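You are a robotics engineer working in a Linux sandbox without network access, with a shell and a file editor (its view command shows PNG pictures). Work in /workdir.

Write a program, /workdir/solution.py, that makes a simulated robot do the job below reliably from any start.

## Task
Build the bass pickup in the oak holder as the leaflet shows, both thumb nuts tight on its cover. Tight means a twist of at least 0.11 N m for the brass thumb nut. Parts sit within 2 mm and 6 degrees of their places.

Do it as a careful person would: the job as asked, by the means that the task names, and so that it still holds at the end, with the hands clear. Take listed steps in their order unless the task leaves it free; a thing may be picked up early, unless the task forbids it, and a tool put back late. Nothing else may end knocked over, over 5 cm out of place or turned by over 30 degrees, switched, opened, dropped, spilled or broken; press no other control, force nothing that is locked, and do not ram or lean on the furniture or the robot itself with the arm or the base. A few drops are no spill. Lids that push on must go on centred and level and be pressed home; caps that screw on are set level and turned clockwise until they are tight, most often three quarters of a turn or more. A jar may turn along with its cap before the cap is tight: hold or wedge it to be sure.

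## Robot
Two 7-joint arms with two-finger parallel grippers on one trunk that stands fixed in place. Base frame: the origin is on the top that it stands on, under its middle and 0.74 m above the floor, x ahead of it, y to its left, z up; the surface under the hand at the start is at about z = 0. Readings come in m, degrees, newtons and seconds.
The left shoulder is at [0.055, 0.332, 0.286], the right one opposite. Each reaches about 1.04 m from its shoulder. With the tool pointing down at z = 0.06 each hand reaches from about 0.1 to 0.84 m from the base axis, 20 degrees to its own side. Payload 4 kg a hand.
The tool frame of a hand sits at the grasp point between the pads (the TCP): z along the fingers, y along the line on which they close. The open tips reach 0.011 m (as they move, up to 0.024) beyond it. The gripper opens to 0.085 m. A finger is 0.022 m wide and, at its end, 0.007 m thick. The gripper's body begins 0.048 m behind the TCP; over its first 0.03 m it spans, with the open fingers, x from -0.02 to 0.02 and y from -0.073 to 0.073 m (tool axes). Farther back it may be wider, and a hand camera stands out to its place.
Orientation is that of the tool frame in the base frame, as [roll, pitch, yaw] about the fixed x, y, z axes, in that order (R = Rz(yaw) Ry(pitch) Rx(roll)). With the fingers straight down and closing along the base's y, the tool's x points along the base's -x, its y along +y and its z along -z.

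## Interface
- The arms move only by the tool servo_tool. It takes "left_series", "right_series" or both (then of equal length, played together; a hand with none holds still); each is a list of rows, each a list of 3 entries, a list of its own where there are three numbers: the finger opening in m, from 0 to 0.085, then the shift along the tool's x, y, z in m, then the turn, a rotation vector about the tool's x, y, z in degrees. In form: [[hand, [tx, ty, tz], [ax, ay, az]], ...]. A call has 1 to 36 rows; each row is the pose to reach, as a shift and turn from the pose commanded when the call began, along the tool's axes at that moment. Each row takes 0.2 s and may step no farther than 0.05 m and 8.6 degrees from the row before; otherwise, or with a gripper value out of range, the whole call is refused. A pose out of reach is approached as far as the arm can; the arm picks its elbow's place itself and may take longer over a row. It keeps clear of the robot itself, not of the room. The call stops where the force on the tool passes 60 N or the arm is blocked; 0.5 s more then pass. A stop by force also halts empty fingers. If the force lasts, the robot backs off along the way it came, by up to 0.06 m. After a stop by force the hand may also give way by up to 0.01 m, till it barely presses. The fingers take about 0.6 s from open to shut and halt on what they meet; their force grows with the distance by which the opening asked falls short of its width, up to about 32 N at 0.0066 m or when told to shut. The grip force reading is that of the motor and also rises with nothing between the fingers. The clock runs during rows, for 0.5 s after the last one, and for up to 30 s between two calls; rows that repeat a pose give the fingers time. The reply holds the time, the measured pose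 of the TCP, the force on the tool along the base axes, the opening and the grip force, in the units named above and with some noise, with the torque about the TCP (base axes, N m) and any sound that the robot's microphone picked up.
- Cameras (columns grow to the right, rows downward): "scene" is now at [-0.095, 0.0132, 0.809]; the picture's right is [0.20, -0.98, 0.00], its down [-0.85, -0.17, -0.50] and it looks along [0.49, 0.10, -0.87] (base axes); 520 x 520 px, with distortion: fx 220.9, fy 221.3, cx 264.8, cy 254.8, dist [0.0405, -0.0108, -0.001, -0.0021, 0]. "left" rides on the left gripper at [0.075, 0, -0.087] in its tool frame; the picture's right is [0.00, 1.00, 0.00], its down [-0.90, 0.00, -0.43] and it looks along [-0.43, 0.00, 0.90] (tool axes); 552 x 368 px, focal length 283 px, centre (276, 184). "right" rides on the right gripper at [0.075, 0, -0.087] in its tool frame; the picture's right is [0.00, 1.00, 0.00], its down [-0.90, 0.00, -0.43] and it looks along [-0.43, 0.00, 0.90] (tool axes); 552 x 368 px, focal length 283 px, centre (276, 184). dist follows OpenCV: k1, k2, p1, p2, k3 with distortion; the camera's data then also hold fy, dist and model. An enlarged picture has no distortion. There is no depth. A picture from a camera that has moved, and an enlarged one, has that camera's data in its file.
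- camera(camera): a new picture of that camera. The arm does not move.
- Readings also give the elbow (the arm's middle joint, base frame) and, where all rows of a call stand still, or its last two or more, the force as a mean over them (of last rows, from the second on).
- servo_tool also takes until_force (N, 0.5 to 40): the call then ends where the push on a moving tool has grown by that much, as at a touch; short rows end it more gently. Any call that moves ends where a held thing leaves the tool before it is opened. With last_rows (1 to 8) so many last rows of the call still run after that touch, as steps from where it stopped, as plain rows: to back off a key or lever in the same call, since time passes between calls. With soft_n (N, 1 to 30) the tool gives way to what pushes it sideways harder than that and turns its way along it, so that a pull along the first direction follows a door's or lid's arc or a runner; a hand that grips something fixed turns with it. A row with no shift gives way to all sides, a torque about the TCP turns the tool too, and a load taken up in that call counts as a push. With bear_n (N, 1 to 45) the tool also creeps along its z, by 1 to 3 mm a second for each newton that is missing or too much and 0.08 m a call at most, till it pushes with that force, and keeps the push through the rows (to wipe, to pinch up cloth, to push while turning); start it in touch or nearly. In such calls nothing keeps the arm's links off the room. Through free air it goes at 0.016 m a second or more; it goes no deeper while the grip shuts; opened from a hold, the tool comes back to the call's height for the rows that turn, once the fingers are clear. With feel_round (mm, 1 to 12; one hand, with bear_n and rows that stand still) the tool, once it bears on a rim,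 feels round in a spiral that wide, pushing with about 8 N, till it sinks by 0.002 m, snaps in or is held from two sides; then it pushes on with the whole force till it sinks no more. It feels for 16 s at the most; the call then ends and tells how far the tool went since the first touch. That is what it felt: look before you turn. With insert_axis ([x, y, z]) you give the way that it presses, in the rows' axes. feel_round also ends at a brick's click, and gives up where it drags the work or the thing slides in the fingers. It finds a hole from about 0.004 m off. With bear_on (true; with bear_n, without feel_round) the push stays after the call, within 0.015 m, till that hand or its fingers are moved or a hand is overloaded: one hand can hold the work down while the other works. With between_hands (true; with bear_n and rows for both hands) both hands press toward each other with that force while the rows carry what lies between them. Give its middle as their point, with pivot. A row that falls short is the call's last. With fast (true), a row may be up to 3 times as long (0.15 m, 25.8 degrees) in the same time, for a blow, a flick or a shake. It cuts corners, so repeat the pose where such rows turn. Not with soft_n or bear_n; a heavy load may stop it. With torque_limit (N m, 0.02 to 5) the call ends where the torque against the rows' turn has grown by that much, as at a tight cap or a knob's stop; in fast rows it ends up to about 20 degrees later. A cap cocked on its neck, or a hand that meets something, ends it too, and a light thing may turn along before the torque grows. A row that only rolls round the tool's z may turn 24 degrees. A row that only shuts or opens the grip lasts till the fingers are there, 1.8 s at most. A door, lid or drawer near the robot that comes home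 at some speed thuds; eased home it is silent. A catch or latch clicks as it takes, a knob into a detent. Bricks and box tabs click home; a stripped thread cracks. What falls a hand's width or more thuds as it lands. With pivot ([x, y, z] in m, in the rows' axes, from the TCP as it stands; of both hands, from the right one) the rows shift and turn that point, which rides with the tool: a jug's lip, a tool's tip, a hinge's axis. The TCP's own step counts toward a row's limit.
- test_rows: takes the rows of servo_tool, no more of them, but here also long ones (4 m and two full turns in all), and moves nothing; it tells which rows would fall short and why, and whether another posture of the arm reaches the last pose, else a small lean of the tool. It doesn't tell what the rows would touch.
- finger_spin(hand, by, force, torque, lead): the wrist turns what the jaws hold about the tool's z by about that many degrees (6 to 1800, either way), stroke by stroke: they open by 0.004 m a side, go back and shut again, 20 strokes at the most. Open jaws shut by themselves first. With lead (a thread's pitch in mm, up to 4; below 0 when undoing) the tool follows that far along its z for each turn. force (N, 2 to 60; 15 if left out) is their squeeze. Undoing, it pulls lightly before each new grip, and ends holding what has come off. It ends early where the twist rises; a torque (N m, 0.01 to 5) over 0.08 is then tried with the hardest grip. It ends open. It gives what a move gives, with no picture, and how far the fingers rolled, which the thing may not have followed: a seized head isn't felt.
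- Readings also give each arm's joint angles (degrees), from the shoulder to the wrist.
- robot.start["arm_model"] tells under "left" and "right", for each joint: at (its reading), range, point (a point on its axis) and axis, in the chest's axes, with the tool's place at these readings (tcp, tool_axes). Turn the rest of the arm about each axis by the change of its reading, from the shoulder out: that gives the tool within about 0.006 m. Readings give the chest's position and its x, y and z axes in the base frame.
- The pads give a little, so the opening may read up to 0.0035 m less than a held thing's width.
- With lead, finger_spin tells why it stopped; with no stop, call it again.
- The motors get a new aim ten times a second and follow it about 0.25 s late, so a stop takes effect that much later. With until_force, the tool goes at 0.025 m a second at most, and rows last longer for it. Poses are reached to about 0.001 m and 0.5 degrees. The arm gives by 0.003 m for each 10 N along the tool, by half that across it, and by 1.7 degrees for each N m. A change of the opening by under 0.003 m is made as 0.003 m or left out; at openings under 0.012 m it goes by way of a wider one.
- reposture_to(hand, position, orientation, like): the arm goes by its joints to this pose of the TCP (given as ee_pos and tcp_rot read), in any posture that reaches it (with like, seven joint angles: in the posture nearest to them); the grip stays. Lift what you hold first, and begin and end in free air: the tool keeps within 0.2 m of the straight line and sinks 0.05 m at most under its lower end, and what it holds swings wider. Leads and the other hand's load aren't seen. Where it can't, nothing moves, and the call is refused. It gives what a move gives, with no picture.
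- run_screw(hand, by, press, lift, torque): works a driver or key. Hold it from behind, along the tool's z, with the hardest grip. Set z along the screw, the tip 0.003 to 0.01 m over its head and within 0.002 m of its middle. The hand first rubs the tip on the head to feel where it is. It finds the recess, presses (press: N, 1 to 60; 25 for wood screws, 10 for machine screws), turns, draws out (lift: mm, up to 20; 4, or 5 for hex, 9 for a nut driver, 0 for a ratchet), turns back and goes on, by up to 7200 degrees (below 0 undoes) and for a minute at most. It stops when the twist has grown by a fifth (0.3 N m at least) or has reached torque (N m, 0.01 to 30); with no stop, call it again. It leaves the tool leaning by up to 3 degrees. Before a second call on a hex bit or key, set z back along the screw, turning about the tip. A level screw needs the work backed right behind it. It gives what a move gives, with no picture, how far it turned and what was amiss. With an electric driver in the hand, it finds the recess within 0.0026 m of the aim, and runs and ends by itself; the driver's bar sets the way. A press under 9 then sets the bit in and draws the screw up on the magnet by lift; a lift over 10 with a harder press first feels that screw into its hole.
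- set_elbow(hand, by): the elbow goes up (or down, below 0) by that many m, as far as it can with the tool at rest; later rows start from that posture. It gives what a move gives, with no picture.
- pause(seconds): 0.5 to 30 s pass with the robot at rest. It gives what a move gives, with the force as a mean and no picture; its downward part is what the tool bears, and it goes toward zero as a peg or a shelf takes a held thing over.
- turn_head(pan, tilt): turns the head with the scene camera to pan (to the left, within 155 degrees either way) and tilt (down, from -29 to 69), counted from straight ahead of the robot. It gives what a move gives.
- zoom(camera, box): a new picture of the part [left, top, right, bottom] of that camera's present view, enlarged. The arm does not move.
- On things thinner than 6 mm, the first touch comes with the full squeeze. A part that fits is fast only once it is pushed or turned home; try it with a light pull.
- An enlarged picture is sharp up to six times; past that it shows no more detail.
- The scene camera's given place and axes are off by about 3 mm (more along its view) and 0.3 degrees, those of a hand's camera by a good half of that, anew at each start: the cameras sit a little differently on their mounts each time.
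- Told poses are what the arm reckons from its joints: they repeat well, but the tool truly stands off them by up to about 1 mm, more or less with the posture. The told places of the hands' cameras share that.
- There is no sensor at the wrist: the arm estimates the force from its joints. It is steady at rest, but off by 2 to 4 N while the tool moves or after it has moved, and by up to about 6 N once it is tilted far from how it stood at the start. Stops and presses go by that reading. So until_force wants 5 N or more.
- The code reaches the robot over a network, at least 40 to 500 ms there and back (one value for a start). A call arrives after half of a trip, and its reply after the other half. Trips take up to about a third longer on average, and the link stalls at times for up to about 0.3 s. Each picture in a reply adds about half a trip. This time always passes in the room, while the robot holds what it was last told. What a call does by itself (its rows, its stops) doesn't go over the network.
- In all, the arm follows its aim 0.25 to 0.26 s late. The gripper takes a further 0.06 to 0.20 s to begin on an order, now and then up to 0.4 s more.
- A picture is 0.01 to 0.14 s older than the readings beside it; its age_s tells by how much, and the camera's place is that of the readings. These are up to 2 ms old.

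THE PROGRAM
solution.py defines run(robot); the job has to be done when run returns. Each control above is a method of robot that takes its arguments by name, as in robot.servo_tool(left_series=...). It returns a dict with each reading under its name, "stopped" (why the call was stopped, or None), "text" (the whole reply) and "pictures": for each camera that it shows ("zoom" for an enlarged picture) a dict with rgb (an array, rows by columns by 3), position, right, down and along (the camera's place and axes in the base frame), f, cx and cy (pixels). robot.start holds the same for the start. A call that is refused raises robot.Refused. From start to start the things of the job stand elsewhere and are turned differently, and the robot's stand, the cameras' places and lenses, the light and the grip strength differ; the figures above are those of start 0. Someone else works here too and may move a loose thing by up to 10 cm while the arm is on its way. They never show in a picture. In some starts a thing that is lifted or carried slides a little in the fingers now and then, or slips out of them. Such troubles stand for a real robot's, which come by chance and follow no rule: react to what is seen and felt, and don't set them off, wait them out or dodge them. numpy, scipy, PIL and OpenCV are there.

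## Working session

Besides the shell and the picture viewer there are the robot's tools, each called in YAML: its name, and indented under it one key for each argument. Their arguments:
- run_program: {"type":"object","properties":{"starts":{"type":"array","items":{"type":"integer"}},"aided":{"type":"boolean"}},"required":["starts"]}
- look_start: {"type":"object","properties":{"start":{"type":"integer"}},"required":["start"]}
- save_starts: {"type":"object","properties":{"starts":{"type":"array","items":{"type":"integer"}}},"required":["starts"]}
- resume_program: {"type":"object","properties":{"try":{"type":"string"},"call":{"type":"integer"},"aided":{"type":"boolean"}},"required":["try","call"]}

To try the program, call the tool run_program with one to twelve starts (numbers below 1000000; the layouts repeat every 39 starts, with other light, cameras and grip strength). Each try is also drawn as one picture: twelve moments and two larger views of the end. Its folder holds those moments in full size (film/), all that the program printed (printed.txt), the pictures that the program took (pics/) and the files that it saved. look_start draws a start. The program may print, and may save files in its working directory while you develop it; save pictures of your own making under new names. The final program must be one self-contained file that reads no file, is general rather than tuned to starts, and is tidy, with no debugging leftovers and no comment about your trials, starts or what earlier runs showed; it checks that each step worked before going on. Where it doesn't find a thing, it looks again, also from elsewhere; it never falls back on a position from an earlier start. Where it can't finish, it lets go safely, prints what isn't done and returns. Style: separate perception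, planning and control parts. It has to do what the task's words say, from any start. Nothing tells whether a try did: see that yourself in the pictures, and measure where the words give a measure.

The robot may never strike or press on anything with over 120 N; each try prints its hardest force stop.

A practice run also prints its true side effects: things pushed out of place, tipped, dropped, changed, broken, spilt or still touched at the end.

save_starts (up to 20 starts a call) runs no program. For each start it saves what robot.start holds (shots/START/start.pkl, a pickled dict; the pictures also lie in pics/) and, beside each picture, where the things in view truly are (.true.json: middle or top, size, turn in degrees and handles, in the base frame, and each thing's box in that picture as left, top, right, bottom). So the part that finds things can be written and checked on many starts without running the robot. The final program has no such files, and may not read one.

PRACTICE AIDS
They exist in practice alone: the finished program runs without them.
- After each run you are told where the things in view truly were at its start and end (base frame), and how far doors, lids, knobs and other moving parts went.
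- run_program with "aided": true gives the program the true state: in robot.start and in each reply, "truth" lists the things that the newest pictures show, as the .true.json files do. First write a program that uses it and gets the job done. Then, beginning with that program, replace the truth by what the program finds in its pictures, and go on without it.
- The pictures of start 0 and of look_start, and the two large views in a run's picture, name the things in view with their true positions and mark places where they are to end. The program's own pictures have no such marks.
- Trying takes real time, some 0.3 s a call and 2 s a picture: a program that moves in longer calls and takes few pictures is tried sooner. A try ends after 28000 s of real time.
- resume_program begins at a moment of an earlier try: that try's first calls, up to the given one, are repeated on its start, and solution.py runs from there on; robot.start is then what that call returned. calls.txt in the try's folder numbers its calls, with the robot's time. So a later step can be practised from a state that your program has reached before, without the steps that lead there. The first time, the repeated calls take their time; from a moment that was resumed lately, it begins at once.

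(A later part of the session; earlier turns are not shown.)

```bash
cd /workdir; cat src/30_perception.py
```

```text
# ======================================================================================
# Perception: pictures, and the fitting of drawings to their edges
# ======================================================================================

SIGHT_STEPS = np.geomspace(0.8, 80, 12)  # distances from an edge at which its line of sight is tested
WINDOW, TEXEL = 15.0, 0.75  # half the width and the grain of the window in which a pole's shading is judged


def camera_pose(picture):
    pose = shift(*np.multiply(picture['position'], 1000))
    pose[:3, :3] = Rotation.from_matrix(np.transpose([picture[axis] for axis in ('right', 'down', 'along')])).as_matrix()
    return pose


def blurred(image, sigma):
    return cv2.GaussianBlur(image.astype('f4'), (0, 0), sigma)


def sample(image, uv):
    """The image at pixel places (rows, columns, 2); zero outside it."""
    return cv2.remap(image, (uv - 0.5).astype('f4'), None, cv2.INTER_LINEAR)


class View:
    """A picture without distortion, its camera, its edges and the mask of what may be used of it."""

    def __init__(self, picture, pose):
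        self.pose, self.eye = pose, pose[:3, 3]
        self.focal, self.centre = picture['f'], np.array([picture['cx'], picture['cy']])
        self.rgb = picture['rgb']
        light = blurred((self.rgb.astype('f4') / 255) ** 2.2, 1.0)  # in linear light, blur does not shift an edge
        smooth = np.dstack([light.mean(2), 1.8 * (light[..., 0] - light[..., 2])])
        dx, dy = cv2.Sobel(smooth, -1, 1, 0), cv2.Sobel(smooth, -1, 0, 1)
        # Edges as vectors at twice their angle, so that it does not matter which side is the darker one.
        self.tensor = blurred(np.dstack([(dx * dx - dy * dy).sum(2), 2 * (dx * dy).sum(2)]), 0.7)
        energy, glow = norm(self.tensor), blurred(smooth[..., 0] + 0.01, 3) ** 1.4
        self.grain = 5 * glow * np.percentile(energy / glow, 40) + 1e-9
        crest = np.maximum(energy - blurred(energy, 3), 0)  # leaves out the soft edges of shadows
        self.field = unit(self.tensor) * (crest / (energy + self.grain))[..., None]
        self.usable = np.pad(np.ones(np.subtract(self.rgb.shape[:2], 6), 'u1'), 3)

    @cached_property
    def tints(self):
        """Brightness, warmth and redness of each pixel, as logarithms of their ratios to the bench's."""
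        red, green, blue = cv2.split(np.log(blurred(self.rgb, 1.2) + 10))
        tints = np.dstack([green, red - blue, red - green])
        grey = tints[::3, ::3][(abs(red - blue - 0.07) + (green < np.median(green) - 0.5))[::3, ::3] < 0.2]
        return tints - np.median(grey, 0) if len(grey) else tints

    def project(self, points):
        local = (points - self.eye) @ self.pose[:3, :3]
        return self.centre + self.focal * local[..., :2] / np.maximum(local[..., 2:], 1)

    def rays(self, uv):
        return unit(np.insert((uv - self.centre) / self.focal, 2, 1, axis=-1) @ self.pose[:3, :3].T)

    def on_level(self, uv, z):
        """Where the rays through these pixels reach a height."""
        rays = self.rays(uv)
        return self.eye + rays * (z - self.eye[2]) / np.minimum(rays[..., 2:], -0.05)

    def scale(self, point):
        """Pixels to the millimetre near a point."""
        return self.focal / max((point - self.eye) @ self.pose[:3, 2], 30)

    def bench_scale(self):
        return self.scale(self.on_level(np.array(self.usable.shape[::-1]) / 2, 10))

    def shows(self, points):
        return sample(self.usable, self.project(points)[None])[0] > 0 if len(points) else np.zeros(0, bool)

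    def mask_balls(self, centres, radii):
        rows, columns = self.usable.shape
        rays = self.rays(np.stack(np.meshgrid(np.arange(2, columns, 4), np.arange(2, rows, 4)), -1))
        tangents = ((centres - self.eye) ** 2).sum(1) - radii ** 2
        outside = tangents > 400
        free = (rays @ (centres[outside] - self.eye).T < np.sqrt(tangents[outside])).all(-1)
        self.usable &= cv2.resize(free.astype('u1'), (columns, rows))

    def beside(self, solids):
        """The mask of the pixels that these solids leave free."""
        free = np.ones_like(self.usable)
        for solid in solids:
            outline = cv2.convexHull(self.project(solid.corners()).clip(-2e4, 2e4).astype('i4'))
            cv2.fillConvexPoly(free, outline, 0)
            cv2.polylines(free, [outline], True, 0, 5)
        return free

    def mask_edges(self, thing, blockers=()):
        """Leaves out the edges that this thing accounts for, but not those of others that lie across it."""
        edges = self.edges(thing.shape, thing.pose, blockers)
        if len(edges):
            reach = 1 + 0.5 * self.scale(thing.middle)
            edges = edges[self.crossings(*self.trace(thing.pose, edges), reach)[1].max(1) > 0.5]
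        ends = self.project(apply(thing.pose, edges[:, :1] + np.array([[-1.7], [1.7]]) * edges[:, 1:]))
        cv2.polylines(self.usable, list(ends.astype('i4')), False, 0, int(3 + self.scale(thing.middle)))

    def edges(self, shape, pose, blockers=()):
        """The edge samples of a shape, in its own frame, that are neither hidden nor seen end on."""
        back = inverse(pose)
        eye = apply(back, self.eye)
        edges = shape.edges(eye)
        sight = unit(eye - edges[:, 0])
        path = edges[:, 0] + SIGHT_STEPS[:, None, None] * sight
        clear = distances(path, shape.solids + [solid.moved(back) for solid in blockers]).min((0, 2)) > -0.15
        return edges[clear & (abs((sight * edges[:, 1]).sum(1)) < 0.95)]

    def trace(self, pose, edges):
        """Pixels of edge samples, their normals in the picture, and these at twice the angle."""
        uv = self.project(apply(pose, edges[:, 0]))
        x, y = unit(self.project(apply(pose, edges[:, 0] + 0.1 * edges[:, 1])) - uv).T
        return uv, np.c_[y, -x], np.c_[y * y - x * x, -2 * x * y]

    def crossings(self, uv, normals, doubled, reach):
        """Offsets and strengths of the picture's edges that run alongside the samples."""
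        steps = about(reach + 1.5, 0.75)
        tensor = sample(self.tensor, uv[:, None] + steps[:, None] * normals[:, None])
        along = np.maximum((tensor * doubled[:, None]).sum(-1), 0)
        before, at, after = (np.sqrt(along[:, k:len(steps) - 2 + k]) for k in range(3))
        offsets = steps[1:-1] + 0.375 * (before - after) / np.minimum(before - 2 * at + after, -1e-9)
        peak = (at > before) & (at >= after)
        return np.where(peak, offsets, 0), peak * (along / (norm(tensor) + sample(self.grain, uv[:, None]) + 1e-9))[:, 1:-1]


def scan(view, shape, poses, shifts, step, blockers=()):
    """Tries each pose at each shift, a step apart, and gives the one that best suits the picture's edges."""
    blur = max(0.7, 0.45 * step * view.scale(poses[0][:3, 3]))
    span = view.project(Thing(shape, poses[0]).middle + shifts)
    margin = 0.7 * (shape.length + shape.height) * view.scale(poses[0][:3, 3]) + 3 * blur
    (left, top), (right, bottom) = np.clip([span.min(0) - margin, span.max(0) + margin], 0, None).astype(int)
    window = np.s_[top:bottom, left:right]
    if not view.usable[window].any():
        return poses[len(poses) // 2]
    field = blurred(view.field[window] * view.usable[window][..., None], blur)
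    scores = np.zeros((len(poses), len(shifts)))
    for score, pose in zip(scores, poses):
        edges = view.edges(shape, pose, blockers)
        edges = edges[(middles(min(len(edges), 90)) * len(edges)).astype(int)]
        if len(edges):
            doubled = view.trace(pose, edges)[2]
            places = view.project(apply(pose, edges[:, 0]) + shifts[:, None]) - (left, top)
            weights = (((1 + doubled @ doubled.T) / 2) ** 4).sum(1) ** -0.6  # edges in a rare direction count more
            score[:] = np.einsum('ijk,jk,j->i', sample(field, places), doubled, weights) / weights.sum()
    which, where = np.unravel_index(scores.argmax(), scores.shape)
    return shift(*shifts[where]) @ poses[which]


def all_round(matches, doubled):
    """The mean match of some edges, marked down if those that run in one direction match badly."""
    angles = np.radians(np.arange(0, 360, 45))
    alike = ((1 + doubled @ [np.cos(angles), np.sin(angles)]) / 2) ** 4
    worst = ((matches @ alike + 0.5 * matches.mean()) / (alike.sum(0) + 0.5)).min()
    return np.sqrt(worst * matches.mean())


def fit(view, shape, pose, spread, reach, blockers=(), least=0.6):
    """The thing moved onto the picture's edges that lie within reach. The spread tells how far it may be
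    off, as shifts along and turns about its own axes; its support suffers if under the least share of it shows."""
    scale = view.scale(pose[:3, 3])
    fine, noise = max(0.7, 0.2 * scale), max(1.0, 0.3 * scale)
    prior = np.diag(1 / np.maximum(spread, 1e-3) ** 2)
    twist, unhidden = np.zeros(6), view.edges(shape, pose, blockers)
    for wide in np.geomspace(max(reach * scale, 3 * fine), 3 * fine, 3):
        now = pose @ twisted(twist)
        edges = unhidden[view.shows(apply(now, unhidden[:, 0]))]
        if len(edges) < 12:
            return Thing(shape, pose, 0.0)
        uv, normals, doubled = view.trace(now, edges)
        offsets, strengths = view.crossings(uv, normals, doubled, wide)
        slopes = np.transpose([((view.project(apply(pose @ twisted(twist + nudge), edges[:, 0])) - uv) * normals).sum(1)
                               for nudge in 0.1 * np.eye(6)]) / 0.1
        step = np.zeros(6)
        for width in np.geomspace(wide / 2, max(wide / 5, fine), 5):
            match = strengths * np.exp(-0.5 * ((offsets - (slopes @ step)[:, None]) / width) ** 2)
            weights = match / (match.sum(1, keepdims=True) + 0.3) / noise ** 2
            step = np.linalg.solve(slopes.T * weights.sum(1) @ slopes + prior,
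                                   slopes.T @ (weights * offsets).sum(1) - prior @ twist)
        twist += step
    shown = min(1, len(edges) / (least * len(unhidden)))
    return Thing(shape, pose @ twisted(twist), shown * all_round(match.max(1), doubled) / shape.crispness)



def shadings(axis, blur):
    """Patterns of brightness in a window round a pole, whose axis has its z along the line of sight: the window's
    weights, orthonormal patterns of the surroundings and of the pole, and bands along the thirds of its side."""
    axis = axis * (1 if axis[2] < 0 else -1)
    spots = (about(WINDOW, TEXEL) + 1j * about(WINDOW, TEXEL)[:, None]) * np.exp(-1j * np.arctan2(axis[1], axis[0]))
    along, across = spots.real, spots.imag
    radius, half = POLE.width / 2, (POLE.height / 2 - 0.3) * np.hypot(*axis[:2])
    bulge = -axis[2] * np.sqrt(np.maximum(radius ** 2 - across ** 2, 0))
    body = np.clip(0.5 + np.array([radius - abs(across), half + bulge - abs(along)]) / TEXEL, 0, 1).prod(0)
    end = body * np.clip(0.5 + (along - half + bulge) / TEXEL, 0, 1)
    stripes = [np.maximum(0, 1 - abs(across - middle) / 1.2) for middle in np.linspace(-6.6, 6.6, 12)]
    ground = [shade * slope for shade in (1, blurred(body, 3.5 / TEXEL)) for slope in (1 + 0 * along, along, across)]
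    own = [(body - end) * pattern for pattern in stripes[2:-2] + [along]] + [end, end * along]
    patterns = np.dstack(ground + [blurred(np.dstack(stripes[2:-2] + own), blur / TEXEL)])
    roots = np.sqrt(np.clip(3 - ndimage.distance_transform_edt(body < 0.5) * TEXEL / 2, 0, 1)).reshape(-1, 1)
    basis = roots * np.linalg.qr(roots * patterns.reshape(len(roots), -1))[0]
    thirds = [abs(along - axis[2] * 0.8 * radius - k * 0.55 * half) < 0.2 * half + 0.8 for k in (-1, 0, 1)]
    bands = np.transpose([(third * stripe).ravel() for third in thirds for stripe in stripes])
    return [part.astype('f4') for part in (roots[:, 0] ** 2, *np.hsplit(basis, [-len(own)]), bands / bands.sum(0))]


def gleam(view, pole, reach, turns):
    """Measures a pole on its side, whose outline is faint, by its shading: a light ridge from end to end.
    Its support is the share of the contrast round it that this explains."""
    ray = unit(pole.middle - view.eye)
    right = unit(np.cross(view.pose[:3, 1], ray))
    frame = np.array([right, np.cross(ray, right), ray])
    steps, size = about(WINDOW + reach, TEXEL), len(about(WINDOW, TEXEL))
    patch = sample(view.tints[..., 0], view.project(pole.middle + np.dstack(np.meshgrid(steps, steps)) @ frame[:2]))
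    windows = np.lib.stride_tricks.sliding_window_view((patch - np.median(patch)).clip(-0.45, 0.8), (size, size))
    count, windows = len(windows), windows.reshape(-1, size * size)
    squares, supports = windows ** 2 + 0.025 ** 2, []
    for angle in turns:
        weights, ground, own, bands = shadings(frame @ pole.tipped(z=angle)[:3, 2], max(0.65, 1.4 / view.scale(pole.middle)))
        left, middle, right = np.split((windows @ bands).reshape(-1, 3, 12), [3, 9], 2)
        ridge = (middle.max(2) - np.maximum(left.min(2), right.min(2))).min(1)
        contrast = norm(windows @ own) + 1e-6
        share = contrast ** 2 / (squares @ weights - norm(windows @ ground) ** 2)
        supports.append(share * np.clip(0.4 * ridge * np.sqrt(weights.sum()) / contrast, 0, 1))
    which, row, column = np.unravel_index(np.argmax(supports), (len(turns), count, count))
    middle = pole.middle + TEXEL * (np.array([column, row]) - count // 2) @ frame[:2]
    pose = shift(*view.on_level(view.project(middle), pole.middle[2]) - pole.middle) @ pole.tipped(z=turns[which])
    return Thing(POLE, pose, np.max(supports) * view.shows(middle[None])[0])
```

```bash
cd /workdir; cat src/31_finding.py src/40_kinematics.py
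```

```text
# ======================================================================================
# Perception: finding things, and keeping track of the bench
# ======================================================================================

# Least and greatest brightness, warmth (red over blue) and redness (red over green), against the bench.
TINTS = {HOLDER: ((-1.2, 0.35, 0.14), (0.3, 0.9, 0.36)),
         PLATE: ((-1.7, 0.25, 0.2), (0.3, 1.2, 0.8)),
         COVER: ((-3.0, -0.2, -0.1), (-0.3, 0.1, 0.08)),
         COIL: ((-0.6, 0.1, -0.02), (0.9, 0.42, 0.14)),
         MAGNET: ((-1.5, -0.3, -0.1), (0.1, -0.03, 0.04)),
         NUT: ((-1.2, 0.72, 0.08), (0.8, 1.8, 0.33)),
         POLE: ((-0.75, -0.25, -0.12), (2.5, 0.25, 0.12))}
SURE = 0.42  # the support from which a thing counts as seen
PLAIN = 0.6  # the support from which no other explanation is sought


def attitudes(shape):
    """The ways in which a thing rests on a level surface, the usual one first."""
    on_side = shift(z=shape.width / 2) @ turn(y=90) @ shift(z=-shape.height / 2)
    return [np.eye(4), on_side] if shape.round else [np.eye(4)]


def tinted(view, shape):
    return cv2.inRange(view.tints, *TINTS[shape]) // 255


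def coloured(view, shape, points):
    """Whether the picture has the shape's colour at half of these points."""
    return sample(tinted(view, shape).astype('f4'), view.project(points)[None]).mean() >= 0.5


def settle(view, thing, reach, turning=0.0, blockers=()):
    """Measures a thing whose place is known to within a reach and a turn."""
    seen = [gleam(view, thing, reach, about(turning, 3))] if thing.shape is POLE and thing.lean > 45 else []
    if not seen or thing.bottom > 1:
        step = max(0.8, reach / 8)
        poses = [thing.tipped(z=angle) for angle in about(turning, np.degrees(3 * step / max(thing.shape.length, 20)))]
        pose = scan(view, thing.shape, poses, grid(about(reach, step), about(reach, step)), step, blockers)
        upright = abs(pose[2, :3]) > 0.7
        spread = np.r_[np.where(upright, 0.2, 5), 5 * upright]
        seen.append(fit(view, thing.shape, pose, spread.clip(2) if thing.askew else spread, 1.5 * step, blockers))
    return max(seen, key=lambda thing: thing.support)


def unsettle(view, thing):
    """Measures a thing that may lean on others, starting from a level pose that looks roughly alike."""
    across = thing.pose[:3, 1]
    along = np.cross(across, (0, 0, 1))
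    pitches, rolls = (about(36, 12), about(36, 12)) if thing.shape.round else (about(30, 6), about(30, 15))
    poses = [thing.tipped(*pitch * across + roll * along) for pitch in pitches for roll in rolls]
    pose = scan(view, thing.shape, poses, grid(about(6, 1.5), about(6, 1.5)), 1.5)
    depth = 1.5 if thing.shape.round else 6
    for reach in (3, 1.5):
        thing = fit(view, thing.shape, pose, [depth, depth, depth, 8, 6, 4], reach)
        pose = thing.pose
    return thing


def levels(view, pixel, rise, solids):
    """The heights of the surfaces on which a thing whose middle shows near this pixel could rest."""
    solids = [solid for solid in solids if min(solid.half[:2]) > 3] + [layer(0)]
    tops = np.array([solid.corners()[:, 2].max() for solid in solids])
    places = np.array([view.on_level(pixel, top + rise) for top in tops])
    borne = distances(places - [0, 0, rise], solids).diagonal() < 3
    tops = np.sort(tops[borne & (distances(places, solids).min(-1) > -3)])
    return tops[np.diff(tops, append=FAR) > 2]


def laid(view, shape, attitude, level, pixels):
    """The shape in an attitude and at a level, moved and turned to where it best suits a patch of pixels."""
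    step = np.clip(shape.length / 25, 1.0, 4.0)
    spin = 6 if not shape.round else 180 if attitude[2, 2] > 0.9 else 12
    places = view.on_level(pixels, level + Thing(shape, attitude).middle[2])
    places = np.unique((places / step).round(), axis=0) * step * [1, 1, 0]
    poses = [shift(*places.mean(0)[:2], level) @ turn(z=angle) @ attitude for angle in range(0, 180, spin)]
    rough = [gleam(view, Thing(shape, poses[0]), 9, range(0, 180, spin))] if shape is POLE and attitude[2, 2] < 0.1 else []
    if not rough or level > 1:
        rough.append(Thing(shape, scan(view, shape, poses, places - places.mean(0), step)))
    seen = [settle(view, thing, step * (1.5 if shape.round else 2), spin % 180 / 2) for thing in rough]
    return max(seen, key=lambda thing: thing.support)


def credit(view, thing, others):
    """The support of a thing, less for an unlikely way of resting; none for a wrong colour or a cut into another."""
    shape, solids = thing.shape, solids_of(others) + [layer(0)]
    rims = np.vstack([other.outline() for other in others] + [np.full(3, FAR)])
    gap = min(distances(thing.outline(), solids[:-1] + [layer(-FAR / 2)]).min(), distances(rims, thing.solids).min())
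    if shape.round:
        if not coloured(view, shape, thing.middle + 0.3 * shape.width * grid(SIDES, SIDES, SIDES)):
            return 0.0
        if not thing.askew and distances([*thing.middle[:2], thing.bottom - 1], solids).min() > 1:
            return 0.0
    if min(gap, thing.bottom) < (-6 if thing.askew else -3):
        return 0.0
    propped = thing.askew or thing.bottom > 2
    return thing.support - 0.06 * (thing.lean > 3) - propped * (0.05 if gap < 3 else 0.3)


def explain(view, shape, pixels, others, thorough):
    """The most credible thing of a shape at a patch of pixels, and its credit."""
    def best(things):
        return max([(thing, credit(view, thing, others)) for thing in things], key=lambda pair: pair[1], default=(None, 0))

    flat = [laid(view, shape, attitude, level, pixels) for attitude in attitudes(shape)
            for level in (levels(view, pixels.mean(0), Thing(shape, attitude).middle[2], solids_of(others)) if shape.round else [0])]
    if not thorough or best(flat)[1] > PLAIN:
        return best(flat)
    if shape.round:
        starts = sorted((thing for thing in flat if thing.bottom > 10 and thing.support > 0.28), key=lambda thing: -thing.support)[:3]
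    else:
        starts = [laid(view, shape, np.eye(4), level, pixels) for level in (8, 20, 32, 44)]
    return best(flat + [unsettle(view, thing) for thing in starts])


def patches(view, shape, free):
    """Patches of pixels that have the colour and roughly the size of the shape, the plainest first."""
    scale = view.bench_scale()
    alike = tinted(view, shape) * view.usable
    for _ in range(KIT.get(shape, 1) + 8):
        likeness = blurred(alike * free, 0.22 * min(shape.width, 30) * scale)
        if likeness.max() < 0.5:
            return
        labels, _ = ndimage.label(likeness > 0.3)
        patch = labels == labels.flat[likeness.argmax()]
        before = free.sum()
        if 0.25 < patch.sum() / scale ** 2 / (shape.length * shape.width) < 15:
            yield np.argwhere(patch)[:, ::-1] + 0.5
        if free.sum() == before:
            alike[patch] = 0


def blobs(view, shape, free):
    """Discs of pixels round small spots that are lighter or darker than all round them, the plainest first.
    A steel part mirrors the bench; it shows only by its top, its gleam or its shadow."""
    scale = view.bench_scale()
    smooth = blurred(view.tints[..., 0], 3.2 * scale)
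    xx, yy, xy = (cv2.Sobel(smooth, -1, *orders) for orders in ((2, 0), (0, 2), (1, 1)))
    marked = (abs(xx + yy) - np.hypot(xx - yy, 2 * xy)) * (3.2 * scale) ** 2 / 8
    peaks = (marked == ndimage.maximum_filter(marked, int(10 * scale))) & (marked > 0.008) & (tinted(view, shape) > 0)
    unexplained = blurred(norm(view.field) * view.usable, 4 * scale)
    disc = grid(about(9 * scale, 0.7 * scale), about(9 * scale, 0.7 * scale))[:, :2]
    disc = disc[norm(disc) < 9 * scale]
    for row, column in sorted(np.argwhere(peaks & (unexplained > 0.02)), key=lambda at: -marked[at[0], at[1]])[:60]:
        if free[row, column]:
            yield disc + (column + 0.5, row + 0.5)


def find(view, shape, within, known=(), thorough=False):
    """Things of one shape besides the known ones: likely parts of the picture are tried against its edges.
    A thorough search also allows for things that lean on others."""
    free = view.beside(solids_of(thing for thing in known if thing.shape is shape))
    found = []
    for pixels in (blobs if shape is POLE else patches)(view, shape, free):
        if within(view.on_level(pixels, shape.height / 2)).mean() > 0.5:
            thing, worth = explain(view, shape, pixels, [*known, *found], thorough)
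            if worth > SURE and within(thing.middle[None])[0]:
                found.append(thing)
                view.mask_edges(thing)
                free &= view.beside(thing.solids)
    return found


def locate_camera(view, gap):
    """The true place of a hand's camera in the tool frame, from a view of its fingers in that frame."""
    pads = Shape('rubber', finger_pads(gap, 1.5))
    pose = scan(view, pads, [np.eye(4)], grid(about(6, 0.75), about(6, 0.75), about(7.5, 0.75)), 0.75)
    seen = fit(view, pads, pose, [3, 3, 3, 0.03, 0.03, 0.1], 0.8)
    return inverse(seen.pose) @ view.pose, seen.support


def measure_held(view, tool, held):
    """The held thing in the tool frame, measured afresh; it may have slid or tipped between the pads."""
    spread = [3, 0.5, 0.7, 0.4, 2, 0.4]
    seen = fit(view, held.shape, tool @ held.pose, spread, 1.5)
    if seen.support < SURE:
        poses = [held.moved(tool).tipped(*angle * tool[:3, 1]) for angle in about(32, 4)]
        slides = grid(about(9, 0.75), zs=about(4, 2)) @ tool[:3, :3].T
        slid = fit(view, held.shape, scan(view, held.shape, poses, slides, 0.75), [3, 0.5, 2, 0.4, 3, 0.4], 1.5)
        seen = slid if slid.support > seen.support + 0.08 else seen
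    return seen.moved(inverse(tool))


class Bench:
    """What is known of the work place, of the loose parts and of the pickup so far."""

    def __init__(self, holder):
        self.frame = shift(*holder.pose[:2, 3]) @ turn(z=heading(holder.pose) % 180)
        self.seats = leaflet_steps()
        self.pole_block = Thing(POLE_BLOCK, self.axes @ POLE_BLOCK_PLACE)
        self.leaflet = Thing(LEAFLET, self.axes @ LEAFLET_PLACE)
        self.loose = []
        self.failures = []  # the places at which a part could not be taken
        self.cells = apply(self.axes, grid(np.arange(-320, 300, 20), np.arange(-360, 360, 20), [8]))
        self.doubt = self.within(self.cells) * 1.0  # how likely each cell is to hold a part that is not known

    @property
    def axes(self):
        """The frame of the work place: at the holder, x away from the robot and y to its left."""
        return shift(*self.frame[:2, 3]) @ turn(z=heading(self.frame) - 90)

    @property
    def built(self):
        return [Thing(seat.shape, self.frame @ seat.pose) for seat in self.seats if seat.pose is not None]

    @property
    def things(self):
        return self.built + [self.pole_block] + self.loose

    @property
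    def fixtures(self):
        """The tall things that the arms must keep away from."""
        around = [solid.moved(self.axes) for solid in WALLS + NEXT_PLACE]
        return around + [LEAFLET_STAND.moved(self.leaflet.pose)] + HEAD_POST + ROOM

    @property
    def strays(self):
        """The loose parts that lie on or over the holder."""
        over = block((-86, 86), (-34, 34), (15, FAR)).moved(self.frame)
        return [thing for thing in self.loose if distances(thing.outline(), [over]).min() < 0 and self.troubles(thing) < 6]

    def troubles(self, thing):
        return sum(norm(place - thing.middle) < 12 for place in self.failures)

    def target(self, seat):
        return self.frame @ seat.host.pose @ seat.place

    def within(self, points):
        """Which points lie over the part of the bench where parts can be."""
        points = points * [1, 1, 0] + [0, 0, 3]
        inside = distances(points, [WORK_AREA.moved(self.axes)])[:, 0] < 0
        return inside & (distances(points, self.fixtures).min(1) > -8) & (distances(points, ARM_FEET).min(1) > 2)

    def follow(self, before):
        """Moves all that the head saw along with the holder, which it took to be at the frame given."""
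        move = shift(*(self.frame - before)[:2, 3])
        self.cells = apply(move, self.cells)
        for thing in [self.pole_block, self.leaflet] + self.loose:
            thing.pose = move @ thing.pose

    def suspect(self, point):
        """A part has gone from here."""
        self.doubt += 3 * self.within(self.cells) * np.exp(-norm((self.cells - point)[:, :2]) / 70)

    def likeliest(self):
        """The place at which a look is most likely to turn up a part that is not known."""
        nearness = np.exp(-(norm(self.cells[:, None] - self.cells) / 80) ** 2)
        best = (nearness @ self.doubt).argmax()
        self.doubt *= 1 - 0.7 * nearness[best]
        return self.cells[best]

    def observe(self, view):
        """Brings the loose parts up to date with a view."""
        view.usable &= view.beside([LEAFLET_STAND.moved(self.leaflet.pose)] + POST_FOOT)
        self.doubt[view.shows(self.cells)] *= 0.15
        expected = [thing for thing in self.loose if view.shows(thing.corners(3)).all()]
        pickup = joined(self.built, self.frame)
        known = self.built + [self.pole_block]
        for thing in (pickup, self.pole_block):
            seen = settle(view, thing, 5, 0) if view.shows(thing.outline()).any() else thing
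            view.mask_edges(seen if seen.support > 0.15 else thing)
        view.usable &= view.beside([screw.moved(self.frame) for screw in SCREWS])
        for shape, count in KIT.items():
            if sum(thing.shape is shape for thing in known) < count:
                known += self.observe_shape(view, shape, known, expected)

    def observe_shape(self, view, shape, known, expected):
        """Updates the loose parts of one shape, and gives them."""
        before = [thing for thing in self.loose if thing.shape is shape]
        elsewhere = [thing for thing in before if thing not in expected]
        thorough = len(elsewhere) + sum(thing.shape is shape for thing in known) < KIT[shape]
        later = [thing for thing in self.loose if thing not in known and thing.shape is not shape]
        again = {thing: settle(view, thing, 6, 4 if not shape.round else 15 if thing.lean > 45 else 0)
                 for thing in before if view.shows(thing.outline()).any()}
        fresh = find(view, shape, self.within, known + later, thorough)
        for thing in before:
            seen, rival = again.get(thing), self.counterpart(thing, fresh)
            if rival:
                fresh.remove(rival)
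                if not seen or rival.support > seen.support + (0.12 if abs(rival.lean - thing.lean) > 45 else -0.05):
                    seen = rival
            if seen and seen is not rival:
                view.mask_edges(seen if seen.support > 0.15 else thing)
            if seen and seen.support > (0.8 * SURE if thing in expected else thing.support):
< truncated lines 284-319 >
...lockers)
        if shape.round:
            seen = fit(view, shape, pose, [0.3, 0.3, 3, 0.5, 0.5, 0], 1.0, blockers, least=0.4)
            top = apply(seen.pose, 0.22 * shape.width * grid(SIDES, SIDES) + [0, 0, shape.height])
            seen.support *= coloured(view, shape, top)
            return seen, seen.support > 0.3 and -3 < seen.middle[2] - expected.middle[2] < 1.6
        seen = fit(view, shape, pose, [1.5, 1.5, 1, 1, 2, 1.5], 2.0, blockers, least=0.4)
        home = fit(view, shape, expected.pose, [0.4, 0.4, 0.3, 0.2, 0.2, 0.3], 0.8, blockers, least=0.4)
        seen = home if home.support > 0.92 * seen.support else seen
        error = norm(view.project(seen.corners()) - view.project(expected.corners())).max() / view.scale(expected.middle)
        return seen, seen.support > 0.3 and error < 1.6

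    def accept(self, view, seat):
        seat.pose = seat.host.pose @ seat.place
        self.remeasure(view, seat)




# ======================================================================================
# Planning: kinematics, clearance and routes
# ======================================================================================


class Kinematics:
    """One arm, described standing straight up with all joints at zero."""

    def __init__(self, model, chest):
        self.limits = np.array(model['range'], float)
        self.points = apply(chest, np.multiply(model['point'], 1000))
        self.axes = unit(np.array(model['axis'])) @ chest[:3, :3].T
        tool = shift(*np.multiply(model['tcp'], 1000))
        tool[:3, :3] = Rotation.from_matrix(np.transpose(model['tool_axes'])).as_matrix()
        links = self.links(-np.array(model['at']))
        self.points, self.axes = self.joints(links)
        self.tool = links[-1] @ chest @ tool
        self.shoulder = np.r_[self.points[0, :2], self.points[1, 2]]

    def links(self, q):
        """How each link is moved from the upright arm, for joint angles (..., 7)."""
        angle = np.radians(q)[..., None, None]
        cross = np.cross(np.eye(3), self.axes[:, None])
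        spin = np.eye(3) + np.sin(angle) * cross + (1 - np.cos(angle)) * (cross @ cross)
        links = np.zeros(np.shape(q) + (4, 4))
        links[..., :3, :3] = spin
        links[..., :3, 3] = self.points - (spin @ self.points[..., None])[..., 0]
        links[..., 3, 3] = 1
        for i in range(1, 7):
            links[..., i, :, :] = links[..., i - 1, :, :] @ links[..., i, :, :]
        return links

    def joints(self, links):
        spin = links[..., :3, :3]
        return (spin @ self.points[..., None])[..., 0] + links[..., :3, 3], (spin @ self.axes[..., None])[..., 0]

    def forward(self, q):
        return self.links(q)[..., -1, :, :] @ self.tool

    def slack(self, q):
        """Degrees left to the nearest joint limit or to a stretched elbow."""
        low = self.limits[:, 0] + [0, 0, 0, 15, 0, 0, 0]
        return np.minimum(q - low, self.limits[:, 1] - q).min(-1)

    def converge(self, q, target, rounds=3):
        """The postures nearest to q (n, 7) with the tool at the target, and which of them got there."""
        for left in range(rounds, -1, -1):
            links = self.links(q)
            tool = links[:, -1] @ self.tool
            twist = Rotation.from_matrix(target[..., :3, :3] @ tool[:, :3, :3].swapaxes(1, 2)).as_rotvec()
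            error = np.c_[target[..., :3, 3] - tool[:, :3, 3], 300 * twist]
            if not left:
                return q, norm(error) < 0.5
            points, axes = self.joints(links)
            jacobian = np.concatenate([np.cross(axes, tool[:, None, :3, 3] - points), 300 * axes], 2)
            gram = jacobian.swapaxes(1, 2) @ jacobian + 4 * np.eye(6)
            q = q + np.degrees(jacobian @ np.linalg.solve(gram, error[..., None]))[..., 0]

    def postures(self, target):
        """Postures that reach the target, with the elbow at steps round its circle."""
        upper, fore = np.diff(self.points[[1, 3, 5], 2])
        span = target[:3, 3] - (self.tool[2, 3] - self.points[5, 2]) * target[:3, 2] - self.shoulder
        length = norm(span)
        if not 220 < length < upper + fore - 5:
            return np.zeros((0, 7))
        along = (upper ** 2 - fore ** 2 + length ** 2) / (2 * length)
        side = unit(np.cross([0, 0, 1], span))
        swivel = np.radians(np.arange(-60, 61, 10))[:, None]
        elbow = along * span / length + np.sqrt(upper ** 2 - along ** 2) * (
            np.cos(swivel) * np.cross(span / length, side) + np.sin(swivel) * side)
        first, second = unit(elbow), unit(span - elbow)
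        hinge = unit(np.cross(first, second))
        bend = np.degrees(np.arccos((first * second).sum(1)))

        def frames(axis):
            return np.stack([np.cross(hinge, axis), hinge, axis], 2)

        def both_ways(m):
            angles = np.degrees([np.arctan2(m[:, 1, 2], m[:, 0, 2]), np.arccos(m[:, 2, 2].clip(-1, 1)),
                                 np.arctan2(m[:, 2, 1], -m[:, 2, 0])]).T
            return angles, angles * [1, -1, 1] + [180, 0, 180]

        wrist = frames(second).swapaxes(1, 2) @ target[:3, :3] @ self.tool[:3, :3].T
        q = np.vstack([np.c_[a, bend, b] for a in both_ways(frames(first)) for b in both_ways(wrist)])
        q = wrap(q * np.sign(self.axes.sum(1)))
        q = q[self.slack(q) > 0]
        if not len(q):
            return q
        q, reached = self.converge(q, target)
        return q[reached & (self.slack(q) > JOINT_SLACK)]


DOWN = turn(x=180)
JOINT_SLACK = 3.0
REST = np.array([0.0, -20, 0, 62, 0, 30, 0])
LEVERS = np.array([800, 900, 550, 600, 320, 330, 110]) * np.pi / 180  # sweep of the arm per degree of a joint

# Balls that wrap the arm: joints before it, height above the shoulder, offset outward, radius.
ARM_BALLS = np.array([
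    (0, -255, 0, 50), (0, -205, 0, 50), (0, -155, 0, 50), (1, -110, 0, 52), (1, -60, -12, 56), (1, 0, -28, 55),
    (2, 0, 32, 55), (2, 60, 24, 54), (2, 120, 12, 52), (2, 180, 10, 52), (3, 240, 10, 54), (3, 300, 12, 54),
    (3, 360, 24, 54), (3, 421, 32, 55), (4, 421, -24, 55), (4, 480, -14, 52), (4, 540, 0, 44), (4, 590, 0, 42),
    (4, 640, 0, 42), (5, 690, 12, 42), (5, 735, 16, 44), (6, 735, -16, 44), (6, 780, -12, 42), (6, 830, 0, 40)])


class Arm:
    """What the planner knows of an arm: its shape, its posture and what it holds."""

    def __init__(self, name, model, chest):
        self.name = name
        self.kinematics = Kinematics(model, chest)
        self.side = np.sign(self.kinematics.shoulder[1])
        self.q = np.array(model['at'], float)
        self.tool = self.aim = self.kinematics.forward(self.q)
        self.gap = self.asked_gap = WIDE_OPEN
        self.held = None  # a thing, with its pose in the tool frame
        self.camera = CAMERA_MOUNT

    def grips(self, shape):
        """Whether the fingers stand as far apart as they do on a part of this shape."""
        return abs(self.gap - shape.width) < 2.5

    def balls(self, q, hand):
        """Centres (..., n, 3) and radii of the arm's balls, followed by those of the hand."""
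        links = self.kinematics.links(q)
        frames = np.concatenate([np.broadcast_to(np.eye(4), links[..., :1, :, :].shape), links], -3)
        frames = frames[..., ARM_BALLS[:, 0], :3, :]
        upright = self.kinematics.shoulder + np.c_[0 * ARM_BALLS[:, 1], self.side * ARM_BALLS[:, 2], ARM_BALLS[:, 1]]
        arm = (frames[..., :3] @ upright[..., None])[..., 0] + frames[..., 3]
        tool = links[..., -1, :, :] @ self.kinematics.tool
        placed = hand[:, :3] @ tool[..., :3, :3].swapaxes(-1, -2) + tool[..., None, :3, 3]
        return np.concatenate([arm, placed], -2), np.r_[ARM_BALLS[:, 3], hand[:, 3]]


class Space:
    """The room in which one arm, with given balls at its hand, can move while the other stands still.
    A laden hand has to stay low and point down, so that a part that slips does not fall far."""

    def __init__(self, arm, hand, solids, other, other_q, laden=False):
        self.arm, self.hand, self.solids, self.laden = arm, hand, solids, laden
        self.kinematics = arm.kinematics
        centres, radii = other.balls(other_q, hand_balls(WIDE_OPEN))
        self.other = centres[radii > 12], radii[radii > 12]
        self.moving = np.r_[ARM_BALLS[:, 0] > 1, np.ones(len(hand), bool)]
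        self.outer = np.r_[ARM_BALLS[:, 1] > 600, np.ones(len(hand), bool)]
        self.inner = np.r_[ARM_BALLS[:, 1] < 200, np.zeros(len(hand), bool)]

    def clearance(self, q):
        return self.gaps(q).min(1)

    def gaps(self, q):
        """For postures (n, 7): the room beyond the safety margins to each solid, to the arm itself,
        to the other arm and to the edge of the elbow-up postures, which are those that the robot keeps to."""
        centres, radii = self.arm.balls(q, self.hand)
        centres = centres.astype('f4')
        padded = radii * 1.15

        def between(chosen, others, other_radii):
            a = centres[:, chosen]
            squares = (a ** 2).sum(-1)[..., None] + (others ** 2).sum(-1)[..., None, :] - 2 * a @ others.swapaxes(-1, -2)
            return (np.sqrt(np.maximum(squares, 0)) - padded[chosen, None] - other_radii).min((1, 2))

        room = (distances(centres[:, self.moving], self.solids) - padded[self.moving, None]).min(1)
        own = between(self.outer, centres[:, self.inner], radii[self.inner] + 8)
        other = between(self.moving & (radii > 6), self.other[0].astype('f4'), self.other[1] + 15)
        shoulder, elbow, wrist = (centres[:, np.flatnonzero(ARM_BALLS[:, 1] == z)].mean(1) for z in (0, 421, 735))
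        line = unit(wrist - shoulder)
        outward = unit(np.cross(line, np.cross(elbow - shoulder, line)))
        upward = outward[:, 2] / np.hypot(line[:, 0], line[:, 1])
        gaps = np.c_[room, own, other, 400 * (upward - np.cos(np.radians(62))), elbow[:, 0] + 130]
        if self.laden:
            tool = self.kinematics.forward(q)
            gaps = np.c_[gaps, 200 - tool[:, 2, 3], -200 * (tool[:, 2, 2] + 0.5)]
        return gaps

    def descents(self, q, start, end):
        """Follows the straight line from start to end from the postures q, as the servo would.
        Gives the postures at the end and the least clearance and joint slack on the way."""
        steps = int(norm(end[:3, 3] - start[:3, 3]) // 30) + 1
        room, slack = self.clearance(q), self.kinematics.slack(q)
        for share in np.arange(1, steps + 1) / steps:
            q, reached = self.kinematics.converge(q, between_poses(start, end, share), 2)
            room = np.where(reached, np.minimum(room, self.clearance(q)), -np.inf)
            slack = np.minimum(slack, self.kinematics.slack(q))
        return q, room, slack

    def free(self, a, b, least):
        shares = np.linspace(0, 1, int(abs(b - a) @ LEVERS / 18) + 2)[:, None]
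        return all((self.gaps(a + part * (b - a)) >= least).all() for part in (shares[::6], shares))

    def level_route(self, a, b, least, depth=3):
        """A direct route, propped up by postures at the height of its ends wherever it would sag."""
        if self.free(a, b, least):
            return [b]
        if not depth:
            return None
        start, middle, end = self.kinematics.forward(np.array([a, (a + b) / 2, b]))
        prop = raised(middle, max(0, (start[2, 3] + end[2, 3]) / 2 - middle[2, 3]) + 12)
        (q,), (reached,) = self.kinematics.converge((a + b)[None] / 2, prop, 5)
        if not reached or self.kinematics.slack(q) < JOINT_SLACK or (self.gaps(q[None]) < least).any():
            return None
        first = self.level_route(a, q, least, depth - 1)
        second = first and self.level_route(q, b, least, depth - 1)
        return second and first + second

    def searched_route(self, a, b, least):
        """A route found by growing random trees from both ends, then shortened."""
        chance = np.random.default_rng(0)
        low, high = self.kinematics.limits.T + np.array([[20], [-8]])
        trees = [([a], [-1]), ([b], [-1])]

        def grow(tree, goal, steps):
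            nodes, parents = tree
            at = int(norm((np.array(nodes) - goal) * LEVERS).argmin())
            for _ in range(steps):
                way = goal - nodes[at]
                share = min(1.0, 250 / max(norm(way * LEVERS), 1e-6))
                if not self.free(nodes[at], nodes[at] + share * way, least):
                    break
                nodes.append(nodes[at] + share * way)
                parents.append(at)
                at = len(nodes) - 1
                if share == 1:
                    return at, True
            return at, False

        def branch(tree, at):
            return [] if at < 0 else branch(tree, tree[1][at]) + [tree[0][at]]

        for attempt in range(150 if self.laden else 1500):
            one, other = trees[attempt % 2], trees[1 - attempt % 2]
            goal = chance.normal(a + chance.random() * (b - a), chance.uniform(15, 70) / (1 + self.laden))
            if self.laden:
                tool = self.kinematics.forward(goal)
                goal = self.kinematics.converge(goal[None], shift(*tool[:2, 3], 150) @ turn(z=heading(tool)) @ DOWN)[0][0]
            tip, _ = grow(one, goal.clip(low, high), 3)
            meeting, met = grow(other, one[0][tip], 30)
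            if met:
                path = branch(one, tip) + branch(other, meeting)[-2::-1]
                return self.shortened(path[::-1] if attempt % 2 else path, least, chance)[1:]
        return None

    def shortened(self, path, least, chance):
        for _ in range(60):
            if len(path) < 3:
                break
            i, j = np.sort(chance.choice(len(path) - 1, 2, replace=False))
            a, b = (path[k] + chance.random() * (path[k + 1] - path[k]) for k in (i, j))
            if self.free(a, b, least):
                path = path[:i + 1] + [a, b] + path[j + 1:]
        kept = [0]
        while kept[-1] < len(path) - 1:
            kept.append(next(j for j in range(len(path) - 1, kept[-1], -1)
                             if j == kept[-1] + 1 or self.free(path[kept[-1]], path[j], least)))
        return [path[i] for i in kept]

    def hops(self, a, b):
        """Splits a move until the tool stays near a straight line, so that the robot takes it as it is."""
        places = self.kinematics.forward(np.linspace(a, b, 13))[:, :3, 3]
        bulge = norm(places - np.linspace(places[0], places[-1], 13)).max()
        if bulge < 130 and places[:, 2].min() > places[[0, -1], 2].min() - 30 and abs(b - a).max() < 170:
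            return [b]
        return self.hops(a, (a + b) / 2) + self.hops((a + b) / 2, b)

    def route(self, a, b):
        """Postures that lead from a to b in joint-straight hops, or None."""
        least = np.minimum(0, self.gaps(np.array([a, b])).min(0) - 0.5)
        path = self.level_route(a, b, least) or self.searched_route(a, b, least)
        return path and [q for start, end in zip([a] + path, path) for q in self.hops(start, end)]
```

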